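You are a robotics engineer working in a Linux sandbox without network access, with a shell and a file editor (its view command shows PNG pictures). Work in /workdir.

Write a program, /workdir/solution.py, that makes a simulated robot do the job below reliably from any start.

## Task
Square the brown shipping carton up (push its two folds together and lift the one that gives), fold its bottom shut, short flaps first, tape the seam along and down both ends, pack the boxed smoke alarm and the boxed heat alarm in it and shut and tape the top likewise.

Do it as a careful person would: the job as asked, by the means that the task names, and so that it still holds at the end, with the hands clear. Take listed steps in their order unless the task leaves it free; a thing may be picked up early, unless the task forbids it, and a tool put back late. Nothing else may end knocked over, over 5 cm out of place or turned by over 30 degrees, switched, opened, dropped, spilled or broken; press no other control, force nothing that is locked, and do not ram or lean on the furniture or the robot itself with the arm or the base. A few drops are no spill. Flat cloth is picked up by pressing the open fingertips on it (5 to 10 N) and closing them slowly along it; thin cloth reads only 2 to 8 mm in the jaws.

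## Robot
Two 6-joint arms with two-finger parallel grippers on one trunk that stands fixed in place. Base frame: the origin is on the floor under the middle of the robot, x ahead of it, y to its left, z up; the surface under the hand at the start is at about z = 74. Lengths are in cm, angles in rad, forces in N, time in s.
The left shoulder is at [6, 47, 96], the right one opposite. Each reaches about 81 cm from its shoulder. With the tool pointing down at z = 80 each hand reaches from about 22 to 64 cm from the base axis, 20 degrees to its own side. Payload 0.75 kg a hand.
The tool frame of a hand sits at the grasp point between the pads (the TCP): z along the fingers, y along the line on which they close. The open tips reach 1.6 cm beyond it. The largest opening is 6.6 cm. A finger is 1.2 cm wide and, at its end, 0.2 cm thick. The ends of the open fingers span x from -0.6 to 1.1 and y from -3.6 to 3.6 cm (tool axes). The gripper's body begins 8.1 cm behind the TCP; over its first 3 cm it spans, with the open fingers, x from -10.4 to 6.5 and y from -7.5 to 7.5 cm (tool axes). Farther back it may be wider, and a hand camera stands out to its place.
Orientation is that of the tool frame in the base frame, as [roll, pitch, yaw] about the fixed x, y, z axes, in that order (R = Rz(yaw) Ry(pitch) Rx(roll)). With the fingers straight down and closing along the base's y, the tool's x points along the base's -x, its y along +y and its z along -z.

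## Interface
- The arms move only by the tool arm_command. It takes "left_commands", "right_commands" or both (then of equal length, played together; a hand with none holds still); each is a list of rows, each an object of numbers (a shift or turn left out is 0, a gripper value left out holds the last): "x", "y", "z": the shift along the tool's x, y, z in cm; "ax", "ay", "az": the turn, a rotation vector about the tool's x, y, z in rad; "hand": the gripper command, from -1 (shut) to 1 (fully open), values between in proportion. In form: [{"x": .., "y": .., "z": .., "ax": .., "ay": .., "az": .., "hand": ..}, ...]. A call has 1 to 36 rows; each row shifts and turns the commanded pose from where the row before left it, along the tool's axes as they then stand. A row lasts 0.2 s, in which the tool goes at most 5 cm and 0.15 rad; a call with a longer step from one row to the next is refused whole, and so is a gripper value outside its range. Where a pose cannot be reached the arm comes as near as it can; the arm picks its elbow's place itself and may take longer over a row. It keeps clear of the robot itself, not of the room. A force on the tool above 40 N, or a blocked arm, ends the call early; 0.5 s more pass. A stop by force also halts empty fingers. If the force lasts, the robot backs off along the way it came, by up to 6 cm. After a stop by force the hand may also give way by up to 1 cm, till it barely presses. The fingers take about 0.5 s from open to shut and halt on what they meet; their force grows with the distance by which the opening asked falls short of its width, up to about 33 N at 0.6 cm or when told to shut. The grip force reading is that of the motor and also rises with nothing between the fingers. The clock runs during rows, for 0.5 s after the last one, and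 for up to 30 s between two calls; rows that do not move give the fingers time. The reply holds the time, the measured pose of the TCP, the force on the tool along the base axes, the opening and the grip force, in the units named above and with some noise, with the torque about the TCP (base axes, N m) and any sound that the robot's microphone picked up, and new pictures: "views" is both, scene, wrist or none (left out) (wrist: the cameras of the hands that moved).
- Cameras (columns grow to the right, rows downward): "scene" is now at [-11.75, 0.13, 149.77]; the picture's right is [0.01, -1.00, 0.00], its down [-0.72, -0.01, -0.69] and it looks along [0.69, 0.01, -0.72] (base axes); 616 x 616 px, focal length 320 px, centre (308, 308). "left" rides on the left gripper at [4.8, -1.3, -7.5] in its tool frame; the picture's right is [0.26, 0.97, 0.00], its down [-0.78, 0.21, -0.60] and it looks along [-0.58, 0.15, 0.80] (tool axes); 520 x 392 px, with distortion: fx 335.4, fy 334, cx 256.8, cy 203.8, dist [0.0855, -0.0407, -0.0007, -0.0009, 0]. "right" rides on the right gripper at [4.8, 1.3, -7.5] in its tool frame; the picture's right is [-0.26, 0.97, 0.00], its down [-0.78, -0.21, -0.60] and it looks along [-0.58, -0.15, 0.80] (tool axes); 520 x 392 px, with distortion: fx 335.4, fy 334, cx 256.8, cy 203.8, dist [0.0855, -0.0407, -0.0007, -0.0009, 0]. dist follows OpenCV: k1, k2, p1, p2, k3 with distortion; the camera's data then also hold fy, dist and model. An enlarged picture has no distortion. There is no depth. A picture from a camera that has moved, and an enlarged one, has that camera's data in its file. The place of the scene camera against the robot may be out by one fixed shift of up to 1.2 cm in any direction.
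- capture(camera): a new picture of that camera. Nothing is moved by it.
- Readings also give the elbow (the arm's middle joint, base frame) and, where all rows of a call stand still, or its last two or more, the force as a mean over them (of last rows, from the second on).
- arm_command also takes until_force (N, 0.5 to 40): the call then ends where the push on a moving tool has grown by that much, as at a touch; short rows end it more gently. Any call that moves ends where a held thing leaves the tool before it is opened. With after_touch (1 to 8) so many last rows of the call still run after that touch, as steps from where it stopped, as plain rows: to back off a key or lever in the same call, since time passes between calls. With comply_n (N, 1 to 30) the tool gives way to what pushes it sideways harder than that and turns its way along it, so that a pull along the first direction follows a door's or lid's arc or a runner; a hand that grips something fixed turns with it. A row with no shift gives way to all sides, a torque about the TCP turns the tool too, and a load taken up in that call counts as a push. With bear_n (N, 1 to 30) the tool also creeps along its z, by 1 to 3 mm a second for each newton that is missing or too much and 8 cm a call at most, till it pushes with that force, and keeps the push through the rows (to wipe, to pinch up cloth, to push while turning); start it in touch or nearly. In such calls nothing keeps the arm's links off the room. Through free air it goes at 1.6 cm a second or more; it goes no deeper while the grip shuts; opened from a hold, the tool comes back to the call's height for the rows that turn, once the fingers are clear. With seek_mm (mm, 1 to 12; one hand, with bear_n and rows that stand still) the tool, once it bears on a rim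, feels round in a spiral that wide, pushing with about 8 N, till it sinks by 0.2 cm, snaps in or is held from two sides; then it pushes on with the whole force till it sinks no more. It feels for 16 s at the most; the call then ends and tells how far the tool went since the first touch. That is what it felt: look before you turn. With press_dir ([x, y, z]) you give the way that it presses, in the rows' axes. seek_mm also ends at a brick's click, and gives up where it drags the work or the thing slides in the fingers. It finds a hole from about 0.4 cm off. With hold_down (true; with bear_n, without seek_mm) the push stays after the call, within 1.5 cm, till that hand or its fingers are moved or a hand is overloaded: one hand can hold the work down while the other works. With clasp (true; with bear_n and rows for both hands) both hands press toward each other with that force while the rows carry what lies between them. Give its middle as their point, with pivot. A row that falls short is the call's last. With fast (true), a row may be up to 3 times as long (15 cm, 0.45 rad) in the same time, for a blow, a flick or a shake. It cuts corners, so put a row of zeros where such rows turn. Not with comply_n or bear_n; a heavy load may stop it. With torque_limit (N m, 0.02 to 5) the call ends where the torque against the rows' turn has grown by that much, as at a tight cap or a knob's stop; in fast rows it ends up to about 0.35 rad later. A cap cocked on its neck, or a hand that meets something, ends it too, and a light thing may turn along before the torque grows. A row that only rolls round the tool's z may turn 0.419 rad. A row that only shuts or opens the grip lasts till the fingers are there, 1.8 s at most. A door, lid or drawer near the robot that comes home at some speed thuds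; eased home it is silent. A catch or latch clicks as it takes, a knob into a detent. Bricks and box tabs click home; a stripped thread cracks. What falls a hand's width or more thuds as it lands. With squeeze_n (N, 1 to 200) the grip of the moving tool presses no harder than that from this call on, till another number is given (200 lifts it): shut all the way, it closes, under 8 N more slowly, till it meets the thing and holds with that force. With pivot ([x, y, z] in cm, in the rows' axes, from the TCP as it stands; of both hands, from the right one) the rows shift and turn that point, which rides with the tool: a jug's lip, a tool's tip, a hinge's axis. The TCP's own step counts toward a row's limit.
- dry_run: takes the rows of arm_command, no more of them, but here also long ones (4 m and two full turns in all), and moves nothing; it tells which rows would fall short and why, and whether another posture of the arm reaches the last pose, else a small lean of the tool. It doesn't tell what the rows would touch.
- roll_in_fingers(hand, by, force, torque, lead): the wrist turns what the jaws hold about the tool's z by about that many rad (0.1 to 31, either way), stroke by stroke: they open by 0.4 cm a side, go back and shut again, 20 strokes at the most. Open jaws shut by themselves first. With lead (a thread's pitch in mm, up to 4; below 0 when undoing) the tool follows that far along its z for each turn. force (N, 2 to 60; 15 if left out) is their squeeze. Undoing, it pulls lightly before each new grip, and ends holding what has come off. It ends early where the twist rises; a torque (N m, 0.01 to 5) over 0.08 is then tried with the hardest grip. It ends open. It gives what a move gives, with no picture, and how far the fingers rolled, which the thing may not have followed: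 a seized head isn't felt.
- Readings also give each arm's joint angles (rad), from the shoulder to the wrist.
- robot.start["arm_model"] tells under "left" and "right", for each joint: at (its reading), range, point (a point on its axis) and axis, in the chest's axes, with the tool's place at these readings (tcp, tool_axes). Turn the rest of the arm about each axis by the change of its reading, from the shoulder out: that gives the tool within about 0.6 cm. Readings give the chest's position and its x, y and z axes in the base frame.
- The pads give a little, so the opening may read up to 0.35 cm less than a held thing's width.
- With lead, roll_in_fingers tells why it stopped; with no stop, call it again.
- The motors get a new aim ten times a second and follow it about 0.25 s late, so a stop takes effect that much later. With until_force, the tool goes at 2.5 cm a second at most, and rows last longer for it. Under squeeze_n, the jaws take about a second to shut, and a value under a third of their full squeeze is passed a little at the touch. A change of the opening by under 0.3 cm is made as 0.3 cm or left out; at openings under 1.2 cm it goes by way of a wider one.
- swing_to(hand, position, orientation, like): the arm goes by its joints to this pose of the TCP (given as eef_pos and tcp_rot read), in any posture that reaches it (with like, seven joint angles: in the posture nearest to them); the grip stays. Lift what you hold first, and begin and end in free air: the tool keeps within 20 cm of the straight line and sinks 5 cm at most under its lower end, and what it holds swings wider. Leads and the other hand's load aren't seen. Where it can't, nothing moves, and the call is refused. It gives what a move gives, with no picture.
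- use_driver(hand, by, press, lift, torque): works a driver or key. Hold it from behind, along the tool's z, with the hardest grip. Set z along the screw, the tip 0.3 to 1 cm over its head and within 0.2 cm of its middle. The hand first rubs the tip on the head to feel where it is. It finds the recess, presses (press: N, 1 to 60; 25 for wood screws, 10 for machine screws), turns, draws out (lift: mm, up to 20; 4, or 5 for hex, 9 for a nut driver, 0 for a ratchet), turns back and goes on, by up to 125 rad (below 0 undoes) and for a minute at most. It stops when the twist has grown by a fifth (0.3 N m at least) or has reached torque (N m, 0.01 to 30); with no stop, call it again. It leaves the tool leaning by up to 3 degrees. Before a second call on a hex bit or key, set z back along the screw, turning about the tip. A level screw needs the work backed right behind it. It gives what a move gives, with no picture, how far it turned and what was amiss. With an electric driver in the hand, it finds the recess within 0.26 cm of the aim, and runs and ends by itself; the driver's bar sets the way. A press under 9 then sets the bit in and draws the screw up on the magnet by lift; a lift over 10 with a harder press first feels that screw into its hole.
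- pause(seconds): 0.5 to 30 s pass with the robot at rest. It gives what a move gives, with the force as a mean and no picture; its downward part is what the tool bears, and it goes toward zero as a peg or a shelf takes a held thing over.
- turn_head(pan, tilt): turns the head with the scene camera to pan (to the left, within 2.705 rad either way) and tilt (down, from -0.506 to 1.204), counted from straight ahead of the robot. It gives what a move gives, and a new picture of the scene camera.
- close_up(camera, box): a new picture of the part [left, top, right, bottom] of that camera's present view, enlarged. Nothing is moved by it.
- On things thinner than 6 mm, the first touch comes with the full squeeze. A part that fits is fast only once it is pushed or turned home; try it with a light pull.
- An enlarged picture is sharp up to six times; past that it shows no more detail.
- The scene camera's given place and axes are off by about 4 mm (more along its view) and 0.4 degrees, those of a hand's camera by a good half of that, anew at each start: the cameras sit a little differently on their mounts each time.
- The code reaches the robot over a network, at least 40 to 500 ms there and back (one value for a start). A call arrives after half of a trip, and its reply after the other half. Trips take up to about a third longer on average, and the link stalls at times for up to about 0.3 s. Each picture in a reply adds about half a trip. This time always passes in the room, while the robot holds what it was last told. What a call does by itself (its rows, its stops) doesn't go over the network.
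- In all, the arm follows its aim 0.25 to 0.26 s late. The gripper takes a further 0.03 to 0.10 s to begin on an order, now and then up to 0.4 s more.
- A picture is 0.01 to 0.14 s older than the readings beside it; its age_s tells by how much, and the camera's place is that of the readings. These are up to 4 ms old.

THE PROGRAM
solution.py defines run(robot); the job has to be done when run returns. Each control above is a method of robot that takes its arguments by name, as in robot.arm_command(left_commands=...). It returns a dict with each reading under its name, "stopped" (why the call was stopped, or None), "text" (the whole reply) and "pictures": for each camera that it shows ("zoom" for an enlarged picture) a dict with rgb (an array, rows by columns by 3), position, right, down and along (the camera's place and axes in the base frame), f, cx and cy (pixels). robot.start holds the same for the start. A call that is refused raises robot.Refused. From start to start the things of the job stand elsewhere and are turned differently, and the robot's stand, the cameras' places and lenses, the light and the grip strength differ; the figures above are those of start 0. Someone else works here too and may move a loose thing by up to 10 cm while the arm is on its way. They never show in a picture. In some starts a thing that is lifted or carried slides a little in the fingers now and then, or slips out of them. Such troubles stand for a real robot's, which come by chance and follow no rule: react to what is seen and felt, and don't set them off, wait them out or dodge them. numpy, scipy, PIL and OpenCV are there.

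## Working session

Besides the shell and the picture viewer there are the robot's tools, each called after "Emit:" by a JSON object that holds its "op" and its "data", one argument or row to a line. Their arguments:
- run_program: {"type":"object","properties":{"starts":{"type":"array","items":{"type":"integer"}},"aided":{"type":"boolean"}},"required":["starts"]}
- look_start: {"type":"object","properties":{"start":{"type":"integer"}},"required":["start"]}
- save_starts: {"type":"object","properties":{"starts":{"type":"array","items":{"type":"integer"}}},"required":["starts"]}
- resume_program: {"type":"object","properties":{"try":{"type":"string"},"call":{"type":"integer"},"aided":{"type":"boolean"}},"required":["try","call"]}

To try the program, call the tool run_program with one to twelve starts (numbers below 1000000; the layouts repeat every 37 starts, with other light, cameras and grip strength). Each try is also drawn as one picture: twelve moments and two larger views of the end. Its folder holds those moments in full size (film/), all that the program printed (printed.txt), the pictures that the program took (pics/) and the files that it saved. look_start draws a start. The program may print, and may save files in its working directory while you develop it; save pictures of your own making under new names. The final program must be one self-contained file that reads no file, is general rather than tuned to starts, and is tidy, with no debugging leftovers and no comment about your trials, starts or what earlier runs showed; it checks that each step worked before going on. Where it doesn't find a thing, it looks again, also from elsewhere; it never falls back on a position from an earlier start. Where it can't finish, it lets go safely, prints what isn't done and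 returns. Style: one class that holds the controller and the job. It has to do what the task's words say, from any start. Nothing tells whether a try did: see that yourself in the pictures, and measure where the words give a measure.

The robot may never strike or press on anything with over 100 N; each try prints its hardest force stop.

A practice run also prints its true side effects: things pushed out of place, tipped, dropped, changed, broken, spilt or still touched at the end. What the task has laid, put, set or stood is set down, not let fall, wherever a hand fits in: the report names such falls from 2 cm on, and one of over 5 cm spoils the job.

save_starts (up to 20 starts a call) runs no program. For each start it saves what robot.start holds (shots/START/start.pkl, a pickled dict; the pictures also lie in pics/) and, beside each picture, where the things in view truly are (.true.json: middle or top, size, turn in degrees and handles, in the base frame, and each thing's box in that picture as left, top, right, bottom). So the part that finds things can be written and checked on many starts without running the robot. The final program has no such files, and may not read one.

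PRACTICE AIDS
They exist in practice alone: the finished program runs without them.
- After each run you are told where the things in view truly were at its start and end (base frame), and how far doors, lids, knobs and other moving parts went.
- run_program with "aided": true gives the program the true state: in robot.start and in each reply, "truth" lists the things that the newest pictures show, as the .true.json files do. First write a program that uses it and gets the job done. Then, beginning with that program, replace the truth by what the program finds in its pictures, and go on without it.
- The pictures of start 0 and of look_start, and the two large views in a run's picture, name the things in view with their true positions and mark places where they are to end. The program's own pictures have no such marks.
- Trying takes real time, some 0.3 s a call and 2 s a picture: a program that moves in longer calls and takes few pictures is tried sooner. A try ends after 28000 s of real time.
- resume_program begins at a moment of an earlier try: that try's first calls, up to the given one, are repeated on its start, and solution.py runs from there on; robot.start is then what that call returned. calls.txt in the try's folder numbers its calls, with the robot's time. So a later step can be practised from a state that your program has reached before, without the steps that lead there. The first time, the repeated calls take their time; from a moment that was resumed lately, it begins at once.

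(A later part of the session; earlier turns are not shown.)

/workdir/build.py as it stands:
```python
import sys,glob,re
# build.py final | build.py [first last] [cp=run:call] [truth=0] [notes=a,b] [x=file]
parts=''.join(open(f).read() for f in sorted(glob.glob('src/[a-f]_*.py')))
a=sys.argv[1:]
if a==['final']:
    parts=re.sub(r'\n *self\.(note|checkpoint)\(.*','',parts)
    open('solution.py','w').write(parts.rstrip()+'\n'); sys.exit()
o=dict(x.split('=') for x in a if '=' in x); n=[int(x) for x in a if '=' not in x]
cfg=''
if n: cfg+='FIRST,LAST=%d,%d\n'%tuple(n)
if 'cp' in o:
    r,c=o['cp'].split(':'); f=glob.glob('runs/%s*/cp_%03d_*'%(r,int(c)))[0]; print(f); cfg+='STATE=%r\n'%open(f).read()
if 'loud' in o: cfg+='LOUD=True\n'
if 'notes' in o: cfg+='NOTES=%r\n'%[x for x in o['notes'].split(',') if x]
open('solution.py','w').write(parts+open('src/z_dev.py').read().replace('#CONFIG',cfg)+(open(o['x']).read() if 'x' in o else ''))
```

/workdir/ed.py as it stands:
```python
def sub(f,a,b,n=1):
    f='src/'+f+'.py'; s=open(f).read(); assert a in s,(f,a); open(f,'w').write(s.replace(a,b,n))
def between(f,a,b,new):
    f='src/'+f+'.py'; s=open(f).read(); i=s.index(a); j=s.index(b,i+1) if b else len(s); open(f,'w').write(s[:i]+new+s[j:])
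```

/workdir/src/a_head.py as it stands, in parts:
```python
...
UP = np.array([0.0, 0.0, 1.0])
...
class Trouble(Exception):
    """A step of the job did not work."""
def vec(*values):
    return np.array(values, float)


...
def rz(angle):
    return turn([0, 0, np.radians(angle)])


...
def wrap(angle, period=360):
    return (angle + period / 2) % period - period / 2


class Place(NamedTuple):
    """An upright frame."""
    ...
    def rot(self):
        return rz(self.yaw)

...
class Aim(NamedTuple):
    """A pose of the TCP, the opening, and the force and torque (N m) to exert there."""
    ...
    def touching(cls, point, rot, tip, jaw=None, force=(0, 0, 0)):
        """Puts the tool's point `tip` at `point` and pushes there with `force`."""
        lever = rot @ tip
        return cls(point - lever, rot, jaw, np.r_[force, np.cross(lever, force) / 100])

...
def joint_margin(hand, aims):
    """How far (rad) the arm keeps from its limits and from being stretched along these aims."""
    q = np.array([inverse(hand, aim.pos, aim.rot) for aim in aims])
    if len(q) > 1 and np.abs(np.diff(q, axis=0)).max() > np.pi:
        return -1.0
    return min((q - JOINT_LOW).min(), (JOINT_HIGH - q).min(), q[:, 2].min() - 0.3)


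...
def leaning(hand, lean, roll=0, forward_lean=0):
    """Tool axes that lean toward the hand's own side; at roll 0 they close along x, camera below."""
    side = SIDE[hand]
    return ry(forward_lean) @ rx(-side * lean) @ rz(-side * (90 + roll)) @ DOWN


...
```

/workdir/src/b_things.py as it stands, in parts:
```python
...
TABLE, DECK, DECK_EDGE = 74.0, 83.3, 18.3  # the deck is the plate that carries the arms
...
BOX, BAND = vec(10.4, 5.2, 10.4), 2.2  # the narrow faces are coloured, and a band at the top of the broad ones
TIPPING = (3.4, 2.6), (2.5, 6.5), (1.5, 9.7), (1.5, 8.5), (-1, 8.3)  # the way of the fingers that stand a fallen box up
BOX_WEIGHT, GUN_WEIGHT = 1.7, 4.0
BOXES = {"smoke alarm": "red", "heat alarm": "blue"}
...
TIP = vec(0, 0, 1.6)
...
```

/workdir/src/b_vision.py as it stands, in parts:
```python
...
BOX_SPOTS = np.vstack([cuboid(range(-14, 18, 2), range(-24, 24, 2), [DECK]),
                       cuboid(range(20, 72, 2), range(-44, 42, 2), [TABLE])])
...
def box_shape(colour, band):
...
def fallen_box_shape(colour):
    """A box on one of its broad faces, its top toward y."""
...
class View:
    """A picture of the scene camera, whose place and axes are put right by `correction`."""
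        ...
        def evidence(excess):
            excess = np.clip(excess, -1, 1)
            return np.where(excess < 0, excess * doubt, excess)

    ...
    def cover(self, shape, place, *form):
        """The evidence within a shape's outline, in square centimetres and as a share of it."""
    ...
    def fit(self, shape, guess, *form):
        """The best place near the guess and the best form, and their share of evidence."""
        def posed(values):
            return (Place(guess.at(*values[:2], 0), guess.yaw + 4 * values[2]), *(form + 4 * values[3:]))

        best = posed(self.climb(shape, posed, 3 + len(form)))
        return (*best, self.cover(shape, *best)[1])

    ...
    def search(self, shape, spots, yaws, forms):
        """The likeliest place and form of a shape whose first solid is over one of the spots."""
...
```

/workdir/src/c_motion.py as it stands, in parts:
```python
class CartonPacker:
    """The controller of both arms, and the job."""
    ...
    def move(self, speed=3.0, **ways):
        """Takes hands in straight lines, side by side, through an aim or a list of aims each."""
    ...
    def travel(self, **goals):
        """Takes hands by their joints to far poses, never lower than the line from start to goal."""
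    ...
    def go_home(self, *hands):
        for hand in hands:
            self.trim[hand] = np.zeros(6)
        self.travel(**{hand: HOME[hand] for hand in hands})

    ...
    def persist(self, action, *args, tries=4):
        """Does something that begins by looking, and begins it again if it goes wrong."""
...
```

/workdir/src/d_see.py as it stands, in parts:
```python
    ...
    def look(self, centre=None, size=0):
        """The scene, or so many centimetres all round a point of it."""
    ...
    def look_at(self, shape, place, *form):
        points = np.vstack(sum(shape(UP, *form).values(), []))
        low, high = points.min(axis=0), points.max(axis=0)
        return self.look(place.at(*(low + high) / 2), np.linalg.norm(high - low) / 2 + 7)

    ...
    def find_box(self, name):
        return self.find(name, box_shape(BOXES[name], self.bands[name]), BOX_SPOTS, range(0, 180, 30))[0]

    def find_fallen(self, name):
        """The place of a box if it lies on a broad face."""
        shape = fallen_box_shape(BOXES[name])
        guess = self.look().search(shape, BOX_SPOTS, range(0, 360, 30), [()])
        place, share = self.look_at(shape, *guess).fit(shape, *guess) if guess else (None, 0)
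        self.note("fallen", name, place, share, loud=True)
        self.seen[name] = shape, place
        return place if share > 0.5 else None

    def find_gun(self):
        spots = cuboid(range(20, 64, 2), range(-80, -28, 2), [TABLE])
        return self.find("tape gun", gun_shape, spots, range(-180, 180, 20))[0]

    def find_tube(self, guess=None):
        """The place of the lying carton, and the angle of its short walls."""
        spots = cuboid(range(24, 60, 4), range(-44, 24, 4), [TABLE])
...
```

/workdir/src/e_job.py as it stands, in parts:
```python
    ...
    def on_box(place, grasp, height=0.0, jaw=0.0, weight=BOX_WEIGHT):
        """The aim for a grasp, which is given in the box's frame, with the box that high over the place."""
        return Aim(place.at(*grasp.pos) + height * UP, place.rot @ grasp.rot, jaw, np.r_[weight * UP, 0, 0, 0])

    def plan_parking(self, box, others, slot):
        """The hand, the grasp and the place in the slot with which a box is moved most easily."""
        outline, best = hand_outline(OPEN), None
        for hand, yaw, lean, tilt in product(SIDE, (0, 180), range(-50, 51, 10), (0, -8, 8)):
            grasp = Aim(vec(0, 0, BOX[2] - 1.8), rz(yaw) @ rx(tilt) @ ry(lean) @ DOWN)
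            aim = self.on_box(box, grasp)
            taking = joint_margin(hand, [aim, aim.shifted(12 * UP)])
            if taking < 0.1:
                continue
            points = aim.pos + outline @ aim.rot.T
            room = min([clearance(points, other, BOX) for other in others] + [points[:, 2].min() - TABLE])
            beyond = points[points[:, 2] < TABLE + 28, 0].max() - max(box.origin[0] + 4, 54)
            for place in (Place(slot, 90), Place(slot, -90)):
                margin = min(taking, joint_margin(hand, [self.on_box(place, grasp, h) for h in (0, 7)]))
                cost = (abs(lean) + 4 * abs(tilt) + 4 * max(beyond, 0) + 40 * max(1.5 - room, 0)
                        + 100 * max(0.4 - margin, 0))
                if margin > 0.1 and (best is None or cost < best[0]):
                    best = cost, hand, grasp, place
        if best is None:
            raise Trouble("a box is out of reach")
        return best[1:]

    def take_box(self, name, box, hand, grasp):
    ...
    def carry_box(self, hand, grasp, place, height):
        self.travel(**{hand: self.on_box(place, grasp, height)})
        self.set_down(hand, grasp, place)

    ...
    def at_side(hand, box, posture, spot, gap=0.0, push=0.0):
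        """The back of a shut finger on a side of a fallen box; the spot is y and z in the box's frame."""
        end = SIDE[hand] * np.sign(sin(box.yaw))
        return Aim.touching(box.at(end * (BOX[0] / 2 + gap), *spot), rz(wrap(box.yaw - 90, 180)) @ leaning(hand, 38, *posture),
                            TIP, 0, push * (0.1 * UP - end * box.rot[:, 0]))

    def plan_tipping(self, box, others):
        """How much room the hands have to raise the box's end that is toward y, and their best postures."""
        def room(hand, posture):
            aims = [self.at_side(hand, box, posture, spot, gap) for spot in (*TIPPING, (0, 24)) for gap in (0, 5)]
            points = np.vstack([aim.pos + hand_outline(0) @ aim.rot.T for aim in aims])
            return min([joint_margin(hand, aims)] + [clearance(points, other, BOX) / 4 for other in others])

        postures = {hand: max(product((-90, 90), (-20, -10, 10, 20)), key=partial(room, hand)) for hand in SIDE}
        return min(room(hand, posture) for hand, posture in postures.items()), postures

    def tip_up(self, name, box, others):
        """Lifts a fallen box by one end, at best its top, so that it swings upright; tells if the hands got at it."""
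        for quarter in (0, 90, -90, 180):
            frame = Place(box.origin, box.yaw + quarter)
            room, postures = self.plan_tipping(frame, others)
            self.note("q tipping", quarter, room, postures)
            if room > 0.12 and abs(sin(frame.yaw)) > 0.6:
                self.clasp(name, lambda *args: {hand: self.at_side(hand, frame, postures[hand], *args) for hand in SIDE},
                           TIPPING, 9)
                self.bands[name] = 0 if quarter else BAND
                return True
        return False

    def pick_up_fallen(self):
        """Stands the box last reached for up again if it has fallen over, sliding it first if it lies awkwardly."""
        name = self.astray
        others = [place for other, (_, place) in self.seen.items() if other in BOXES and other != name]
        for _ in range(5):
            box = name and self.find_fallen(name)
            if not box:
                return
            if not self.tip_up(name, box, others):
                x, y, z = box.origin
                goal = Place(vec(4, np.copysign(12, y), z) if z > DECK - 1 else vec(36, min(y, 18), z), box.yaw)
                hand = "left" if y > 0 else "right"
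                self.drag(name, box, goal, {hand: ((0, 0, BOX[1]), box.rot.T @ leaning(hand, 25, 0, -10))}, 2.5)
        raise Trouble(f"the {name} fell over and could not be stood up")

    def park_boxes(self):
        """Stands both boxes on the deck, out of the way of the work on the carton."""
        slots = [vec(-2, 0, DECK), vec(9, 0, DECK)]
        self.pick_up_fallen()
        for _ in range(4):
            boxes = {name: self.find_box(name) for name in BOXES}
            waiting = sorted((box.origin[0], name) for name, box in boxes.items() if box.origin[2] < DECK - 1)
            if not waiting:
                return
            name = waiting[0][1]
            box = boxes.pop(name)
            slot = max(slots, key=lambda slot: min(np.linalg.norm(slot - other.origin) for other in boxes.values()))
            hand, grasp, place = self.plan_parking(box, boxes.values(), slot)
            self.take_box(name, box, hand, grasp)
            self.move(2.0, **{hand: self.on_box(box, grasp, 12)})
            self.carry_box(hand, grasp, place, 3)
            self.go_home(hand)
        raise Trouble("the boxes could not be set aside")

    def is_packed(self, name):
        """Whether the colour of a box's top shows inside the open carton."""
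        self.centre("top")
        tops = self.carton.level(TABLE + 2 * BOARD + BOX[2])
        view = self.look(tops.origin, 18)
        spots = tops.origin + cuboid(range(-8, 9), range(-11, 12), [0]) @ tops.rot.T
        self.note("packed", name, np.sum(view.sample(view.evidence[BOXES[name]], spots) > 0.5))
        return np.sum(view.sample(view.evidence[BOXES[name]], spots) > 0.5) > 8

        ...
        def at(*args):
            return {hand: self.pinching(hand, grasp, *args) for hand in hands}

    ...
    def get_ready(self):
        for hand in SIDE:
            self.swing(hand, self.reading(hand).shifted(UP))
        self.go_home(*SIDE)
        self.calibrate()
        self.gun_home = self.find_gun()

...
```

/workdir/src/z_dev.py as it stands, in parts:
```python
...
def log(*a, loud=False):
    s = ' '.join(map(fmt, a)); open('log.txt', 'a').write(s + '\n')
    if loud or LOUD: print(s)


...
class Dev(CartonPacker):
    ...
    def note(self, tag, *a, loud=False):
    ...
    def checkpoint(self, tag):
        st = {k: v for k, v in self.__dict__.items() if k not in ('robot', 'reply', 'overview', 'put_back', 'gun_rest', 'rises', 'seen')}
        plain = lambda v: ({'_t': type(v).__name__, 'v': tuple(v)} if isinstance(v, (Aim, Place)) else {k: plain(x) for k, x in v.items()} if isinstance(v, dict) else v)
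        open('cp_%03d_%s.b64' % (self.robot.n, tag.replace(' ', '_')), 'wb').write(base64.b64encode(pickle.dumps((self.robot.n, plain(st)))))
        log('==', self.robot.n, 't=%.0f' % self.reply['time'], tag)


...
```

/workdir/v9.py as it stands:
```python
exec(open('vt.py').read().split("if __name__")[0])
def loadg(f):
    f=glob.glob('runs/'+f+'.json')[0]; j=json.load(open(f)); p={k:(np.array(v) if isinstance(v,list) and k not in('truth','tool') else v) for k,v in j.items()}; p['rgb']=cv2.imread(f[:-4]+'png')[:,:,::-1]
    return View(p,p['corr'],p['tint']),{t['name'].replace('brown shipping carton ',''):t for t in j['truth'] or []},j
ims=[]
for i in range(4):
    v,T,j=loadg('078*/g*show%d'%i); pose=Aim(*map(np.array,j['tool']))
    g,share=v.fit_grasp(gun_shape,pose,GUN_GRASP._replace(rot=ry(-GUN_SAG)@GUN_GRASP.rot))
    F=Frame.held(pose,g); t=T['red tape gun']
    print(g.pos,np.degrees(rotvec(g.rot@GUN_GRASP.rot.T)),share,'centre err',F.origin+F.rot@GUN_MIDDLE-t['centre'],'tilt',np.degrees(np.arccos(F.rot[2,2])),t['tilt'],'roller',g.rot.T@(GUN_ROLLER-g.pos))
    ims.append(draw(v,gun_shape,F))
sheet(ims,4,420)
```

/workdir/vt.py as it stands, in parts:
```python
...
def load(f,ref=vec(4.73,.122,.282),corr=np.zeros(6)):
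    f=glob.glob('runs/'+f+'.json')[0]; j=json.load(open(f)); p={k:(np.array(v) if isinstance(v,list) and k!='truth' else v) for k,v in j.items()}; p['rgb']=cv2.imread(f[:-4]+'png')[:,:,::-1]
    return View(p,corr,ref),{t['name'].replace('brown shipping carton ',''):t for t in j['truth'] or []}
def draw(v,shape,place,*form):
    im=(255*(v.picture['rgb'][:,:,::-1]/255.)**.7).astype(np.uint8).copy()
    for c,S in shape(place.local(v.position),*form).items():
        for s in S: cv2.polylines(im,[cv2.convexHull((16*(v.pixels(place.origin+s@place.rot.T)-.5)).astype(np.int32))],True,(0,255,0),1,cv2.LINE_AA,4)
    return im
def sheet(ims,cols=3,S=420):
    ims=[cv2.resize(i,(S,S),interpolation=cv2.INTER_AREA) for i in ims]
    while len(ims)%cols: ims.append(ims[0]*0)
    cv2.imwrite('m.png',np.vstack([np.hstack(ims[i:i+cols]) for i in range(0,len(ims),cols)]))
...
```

View /workdir/m.png

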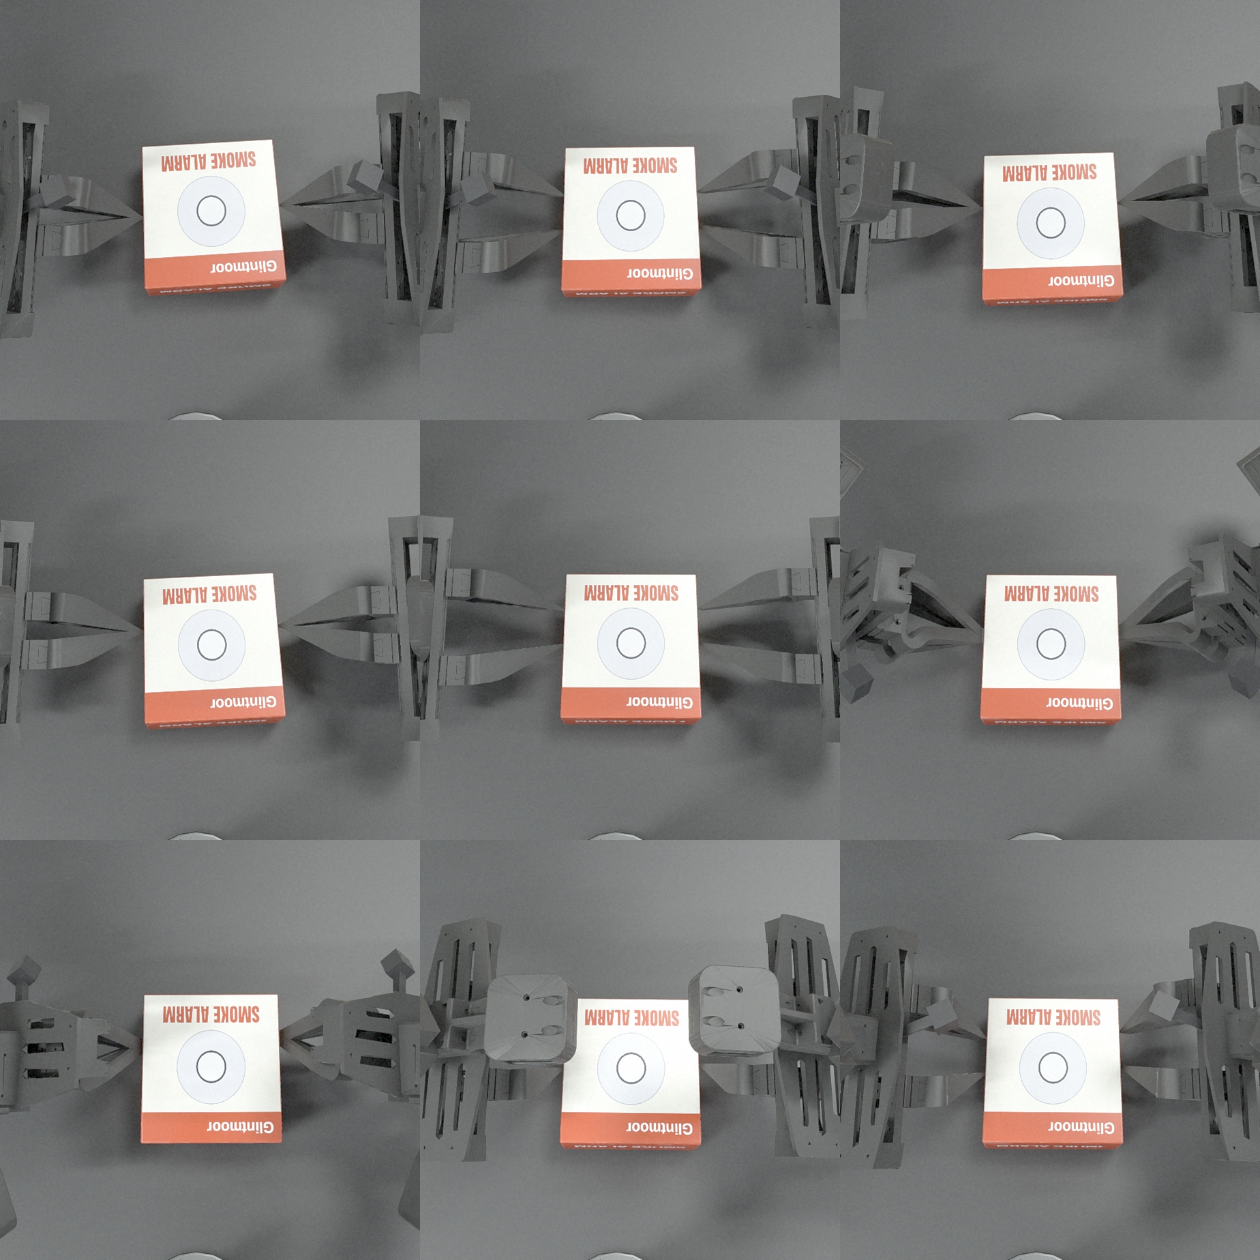

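```bash
cd /workdir && cat > v20.py <<'EOF'
exec(open('v9.py').read().split('ims=[]')[0])
def loadp(run,point,skip=0):
    j=json.load(open(sorted(glob.glob('runs/%s/g*.json'%run))[-1])); out=[]
    for f in sorted(glob.glob('runs/%s/pics/*zoom.json'%run)):
        p={k:(np.array(v) if isinstance(v,list) else v) for k,v in json.load(open(f)).items()}
        s=(point-p['position'])@np.array([p[a] for a in ('right','down','along')]).T
        out.append((np.linalg.norm(p['f']*s[:2]/s[2]+vec(p['cx'],p['cy'])-308)//25-p['f']/5000,f,p))
    _,f,p=sorted(out,key=lambda o:o[:2])[skip]; p['rgb']=cv2.imread(f[:-4]+'png')[:,:,::-1]
    return View(p,np.array(j['corr']),np.array(j['tint']))
if __name__=='__main__':
  ims=[]
  for run,c,pl in (('114_start25','blue',Place(vec(43.4,16.5,74),41)),('114_start28','red',Place(vec(37.9,19.4,74),217)),('112_start23','red',Place(vec(7.7,-12,83.3),171)),('112_start23','red',Place(vec(-5.2,-1,83.3),91))):
    v=loadp(run,pl.origin+2.6*UP); ims.append(draw(v,fallen_box_shape(c),pl))
    for k in (c,'white'):
        ims.append(np.dstack([(127+127*v.evidence[k]).astype(np.uint8)]*3))
        print(run,k,np.round(v.cover(lambda eye:{k:fallen_box_shape(c)(eye)[k]},pl),2))
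  sheet(ims,6,210)
EOF
python3 v20.py
```

```text
114_start25 blue [-14.22  -0.21]
114_start25 white [58.16  0.8 ]
114_start28 red [31.97  0.51]
114_start28 white [50.93  0.65]
112_start23 red [-6.39 -0.34]
112_start23 white [45.77  0.5 ]
112_start23 red [29.98  0.84]
112_start23 white [82.92  0.8 ]
```

View /workdir/m.png

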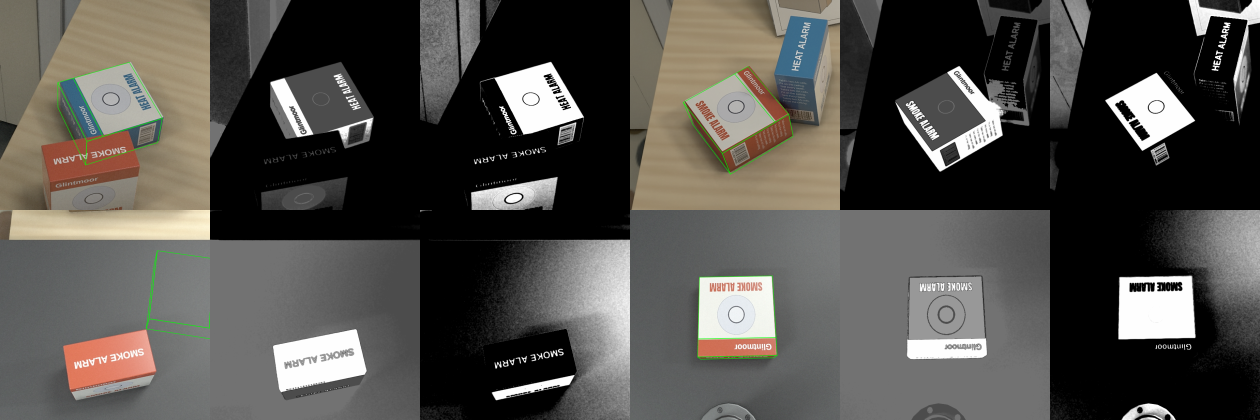

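```bash
cd /workdir && cat > /tmp/p.py <<'EOF'
import sys; sys.path.insert(0,'/workdir')
from ed import *
between('d_see','    def find_fallen(self, name):','    def find_gun(self):','''    def find_fallen(self, name):
        """The place of a box if it looks more as if it lay on a broad face than as if it stood."""
        def best(shape):
            guess = self.look().search(shape, BOX_SPOTS, range(0, 360, 30), [()])
            return self.look_at(shape, *guess).fit(shape, *guess) if guess else (None, 0)

        fallen, standing = fallen_box_shape(BOXES[name]), box_shape(BOXES[name], self.bands[name])
        place, share = best(fallen)
        self.note("fallen", name, place, share, best(standing)[1], loud=True)
        if share < max(best(standing)[1], 0.2):
            return None
        self.seen[name] = fallen, place
        return place

''')
sub('e_job','leaning(hand, 38, *posture)','leaning(hand, 36, *posture)')
sub('e_job','product((-90, 90), (-20, -10, 10, 20))','product((-115, 115), range(-20, 21, 10))')
sub('e_job','TIPPING, 9)','TIPPING, 12)')
EOF
python3 /tmp/p.py; cat > k10.py <<'EOF'
import glob
exec(''.join(open(f).read() for f in sorted(glob.glob('src/[a-e]_*.py'))))
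J=CartonPacker.__new__(CartonPacker)
rng=np.random.default_rng(0)
B=[Place(vec(rng.uniform(30,61),rng.uniform(4,26),74),rng.uniform(0,180)) for _ in range(30)]
for x in (-9,-7,-5,-2,5,7,9):
    slot=vec(x,0,DECK); m=[]
    for b in B:
        try:
            h,g,p=J.plan_parking(b,[],slot); m.append(min(joint_margin(h,[J.on_box(p,g,k) for k in (0,7)]),9))
        except Trouble: m.append(-1)
    G=[Aim(vec(0,0,BOX[2]-1.5),rz(-90)@leaning("right",20)),Aim(vec(1.7,0,BOX[2]-1.5),rz(-90)@leaning("right",0))]
    print(x,np.round(np.sort(m)[:6],2),[round(min(joint_margin('right',[J.on_box(Place(slot+vec(0,dy,0),90+d),g,h) for h in (0,7,14)]) for d in (-15,0,15) for dy in (-3,3)),2) for g in G])
for yaw in (0,30,60,90,120,150):
    G=[Aim(vec(0,0,BOX[2]-1.5),rz(-90)@leaning("right",20)),Aim(vec(1.7,0,BOX[2]-1.5),rz(-90)@leaning("right",0))]
    print(yaw,[[round(joint_margin('right',[J.on_box(Place(vec(x,y,DECK),yaw),g,h) for h in (0,7,14)]),2) for g in G] for x,y in ((-7,0),(7,0),(4,12),(4,-12))])
for spot in (vec(-8,0,DECK),vec(13,0,DECK),vec(3,12,DECK),vec(26,10,TABLE),vec(36,8,TABLE),vec(36,18,TABLE),vec(42,15,TABLE),vec(48,5,TABLE)):
    print(spot,' |'.join('%4d:%5.2f'%(yaw,J.plan_tipping(Place(spot,yaw),[])[0]) for yaw in (38,45,70,90,110,135,-45,-70,-90,-110,-135)))
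EOF
python3 k10.py
```

```text
-9 [0.31 0.39 0.39 0.39 0.43 0.43] [np.float64(0.68), np.float64(-0.1)]
-7 [0.37 0.37 0.41 0.41 0.41 0.49] [np.float64(0.67), np.float64(-0.1)]
-5 [0.31 0.31 0.42 0.42 0.42 0.47] [np.float64(0.66), np.float64(-0.1)]
-2 [0.16 0.44 0.44 0.44 0.44 0.44] [np.float64(0.66), np.float64(0.05)]
5 [0.19 0.41 0.41 0.41 0.41 0.46] [np.float64(0.65), np.float64(0.2)]
7 [0.19 0.41 0.41 0.41 0.41 0.46] [np.float64(0.65), np.float64(0.2)]
9 [0.19 0.42 0.42 0.42 0.42 0.46] [np.float64(0.65), np.float64(0.19)]
0 [[np.float64(0.25), np.float64(0.42)], [np.float64(0.46), np.float64(0.46)], [np.float64(-0.1), np.float64(-0.1)], [np.float64(0.58), np.float64(0.63)]]
30 [[np.float64(0.54), np.float64(0.39)], [np.float64(0.71), np.float64(0.43)], [np.float64(-0.1), np.float64(-0.1)], [np.float64(0.77), np.float64(0.62)]]
60 [[np.float64(0.78), np.float64(0.36)], [np.float64(0.77), np.float64(0.41)], [np.float64(-0.1), np.float64(-0.1)], [np.float64(0.69), np.float64(0.62)]]
90 [[np.float64(0.74), np.float64(0.34)], [np.float64(0.68), np.float64(0.41)], [np.float64(0.24), np.float64(-0.1)], [np.float64(0.58), np.float64(0.62)]]
120 [[np.float64(0.73), np.float64(0.34)], [np.float64(0.78), np.float64(0.42)], [np.float64(0.01), np.float64(-0.1)], [np.float64(0.65), np.float64(0.62)]]
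150 [[np.float64(0.79), np.float64(0.36)], [np.float64(0.69), np.float64(0.44)], [np.float64(-0.1), np.float64(-0.1)], [np.float64(0.81), np.float64(0.62)]]
[-8.   0.  83.3]   38: 0.68 |  45: 0.71 |  70: 0.32 |  90: 0.66 | 110: 0.32 | 135: 0.71 | -45: 0.70 | -70: 0.44 | -90: 0.53 |-110: 0.44 |-135: 0.70
[13.   0.  83.3]   38: 0.68 |  45: 0.73 |  70: 0.58 |  90: 0.39 | 110: 0.58 | 135: 0.73 | -45: 0.67 | -70: 0.44 | -90: 0.53 |-110: 0.44 |-135: 0.67
[ 3.  12.  83.3]   38: 0.57 |  45: 0.57 |  70: 0.35 |  90: 0.39 | 110: 0.59 | 135: 0.66 | -45: 0.59 | -70: 0.46 | -90: 0.27 |-110: 0.50 |-135: 0.61
[26. 10. 74.]   38: 0.43 |  45: 0.42 |  70: 0.29 |  90: 0.50 | 110: 0.40 | 135: 0.48 | -45: 0.30 | -70: 0.41 | -90: 0.45 |-110: 0.26 |-135: 0.47
[36.  8. 74.]   38: 0.38 |  45: 0.42 |  70: 0.36 |  90: 0.46 | 110: 0.47 | 135: 0.31 | -45: 0.09 | -70: 0.37 | -90: 0.40 |-110: 0.43 |-135: 0.40
[36. 18. 74.]   38: 0.17 |  45: 0.22 |  70: 0.27 |  90: 0.27 | 110: 0.27 | 135:-0.11 | -45:-0.18 | -70: 0.08 | -90: 0.19 |-110: 0.24 |-135: 0.28
[42. 15. 74.]   38: 0.21 |  45: 0.20 |  70: 0.27 |  90: 0.27 | 110: 0.21 | 135:-0.14 | -45:-0.18 | -70:-0.02 | -90: 0.20 |-110: 0.24 |-135: 0.25
[48.  5. 74.]   38:-0.11 |  45:-0.10 |  70: 0.39 |  90: 0.35 | 110: 0.33 | 135:-0.11 | -45:-0.18 | -70: 0.13 | -90: 0.27 |-110: 0.33 |-135:-0.18
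```

```bash
cd /workdir && cat > /tmp/p.py <<'EOF'
import sys; sys.path.insert(0,'/workdir')
from ed import *
between('e_job','    def park_boxes(self):','    def is_packed(self, name):','''    def park(self, name):
        """Stands a box that has been found in the slot on the deck that is farther from the other box."""
        box, others = self.seen[name][1], self.other_boxes(name)
        slot = max(SLOTS, key=lambda slot: sum(np.linalg.norm(slot - other.origin) for other in others))
        hand, grasp, place = self.plan_parking(box, others, slot)
        self.take_box(name, box, hand, grasp)
        self.move(2.0, **{hand: self.on_box(box, grasp, DECK + 3 - box.origin[2])})
        self.carry_box(hand, grasp, place, 3)
        self.go_home(hand)

    def park_boxes(self):
        """Takes both boxes out of the way of the work on the carton."""
        self.pick_up_fallen()
        for _ in range(4):
            boxes = {name: self.find_box(name) for name in BOXES}
            waiting = [name for name, box in boxes.items() if box.origin[2] < DECK - 1]
            if not waiting:
                return
            self.park(min(waiting, key=lambda name: boxes[name].origin[0]))
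        raise Trouble("the boxes could not be set aside")

''')
sub('e_job','''        name = self.astray
        others = [place for other, (_, place) in self.seen.items() if other in BOXES and other != name]
''','''        name = self.astray
''')
sub('e_job','if not self.tip_up(name, box, others):','if not self.tip_up(name, box):')
sub('e_job','def tip_up(self, name, box, others):','def tip_up(self, name, box):')
sub('e_job','self.plan_tipping(frame, others)','self.plan_tipping(frame, self.other_boxes(name))')
sub('e_job','''    def plan_parking(self,''','''    def other_boxes(self, name):
        return [place for other, (_, place) in self.seen.items() if other in BOXES and other != name]

    def plan_parking(self,''')
sub('e_job','''        self.pick_up_fallen()
        box = self.find_box(name)
        box = Place(box.origin, wrap(box.yaw - 90, 180) + 90)
''','''        self.pick_up_fallen()
        for _ in range(3):
            box = self.find_box(name)
            box = Place(box.origin, wrap(box.yaw - 90, 180) + 90)
            if box.origin[2] > DECK - 1 and joint_margin("right", [self.on_box(box, grasp, h) for h in (0, 14)]) > 0.05:
                break
            self.park(name)
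        else:
            raise Trouble(f"the {name} could not be brought within reach")
''')
sub('b_things','TIPPING =','SLOTS = vec(-6, -3, DECK), vec(7, -3, DECK)  # where the boxes wait\nTIPPING =')
EOF
python3 /tmp/p.py; cat > k10.py <<'EOF'
import glob
exec(''.join(open(f).read() for f in sorted(glob.glob('src/[a-e]_*.py'))))
J=CartonPacker.__new__(CartonPacker)
rng=np.random.default_rng(0)
B=[Place(vec(rng.uniform(30,61),rng.uniform(4,26),74),rng.uniform(0,180)) for _ in range(40)]+[Place(vec(rng.uniform(-12,15),rng.uniform(0,14),DECK),rng.uniform(0,180)) for _ in range(20)]
for slot in (vec(-2,0,DECK),vec(9,0,DECK))+SLOTS:
    m=[];L=[]
    for b in B:
        try:
            h,g,p=J.plan_parking(b,[],slot); m.append(min(joint_margin(h,[J.on_box(p,g,k) for k in (0,7)]),9)); L.append(np.degrees(np.arccos(-g.rot[2,2])))
        except Trouble: m.append(-1)
    G=[Aim(vec(0,0,BOX[2]-1.5),rz(-90)@leaning("right",20)),Aim(vec(1.7,0,BOX[2]-1.5),rz(-90)@leaning("right",0))]
    print(slot,np.round(np.sort(m)[:6],2),np.mean(L).round(),np.max(L).round(),[round(float(min(joint_margin('right',[J.on_box(Place(slot+vec(0,dy,0),90+d),g,h) for h in (0,7,14)]) for d in (-15,0,15) for dy in (-3,3))),2) for g in G])
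EOF
python3 k10.py
cat > x.py <<'EOF'
def custom(job):
    job.get_ready()
    boxes = {n: job.find_box(n) for n in BOXES}
    k = int(job.robot.start['left_eef_pos'][0] * 100)
    name = sorted(boxes, key=lambda n: boxes[n].origin[0])[k % 2]
    box = boxes[name]; other = [b for n, b in boxes.items() if n != name][0]
    d = max((1, -1), key=lambda d: min(np.linalg.norm(box.at(0, 8 * d, 0) - other.origin), 13) - 2 * max(box.at(0, 13 * d, 0)[1] - 27, 0) - 2 * max(box.at(0, 13 * d, 0)[0] - 62, 0) - 2 * max(26 - box.at(0, 13 * d, 0)[0], 0))
    a = lambda y, z: Aim.touching(box.at(0, d * y, z), leaning('left', 8, 0, -15), TIP, 0)
    job.travel(left=a(-5, 20)); job.move(2.0, left=[a(-5, 9.7), a(-3.5, 9.7)]); job.move(4.8, left=[a(1, 11), a(5.5, 11)]); job.move(left=a(5.5, 22)); job.go_home('left')
    job.look(); t = job.robot.T.get('boxed ' + name); log('toppled', name, t['centre'], t['yaw'], t['tilt'], loud=True)
    job.astray = name
    job.checkpoint('toppled')
    job.persist(job.park_boxes, tries=6)
    job.note('end', loud=True)
EOF
python3 build.py notes=x x=x.py
```

```text
[-2.   0.  83.3] [0.16 0.21 0.44 0.44 0.44 0.44] 4.0 30.0 [0.66, 0.05]
[ 9.   0.  83.3] [0.19 0.42 0.42 0.42 0.42 0.46] 4.0 30.0 [0.65, 0.19]
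[-6.  -3.  83.3] [0.22 0.28 0.28 0.28 0.28 0.28] 4.0 30.0 [0.63, 0.35]
[ 7.  -3.  83.3] [0.35 0.35 0.35 0.35 0.35 0.45] 4.0 30.0 [0.62, 0.41]
```

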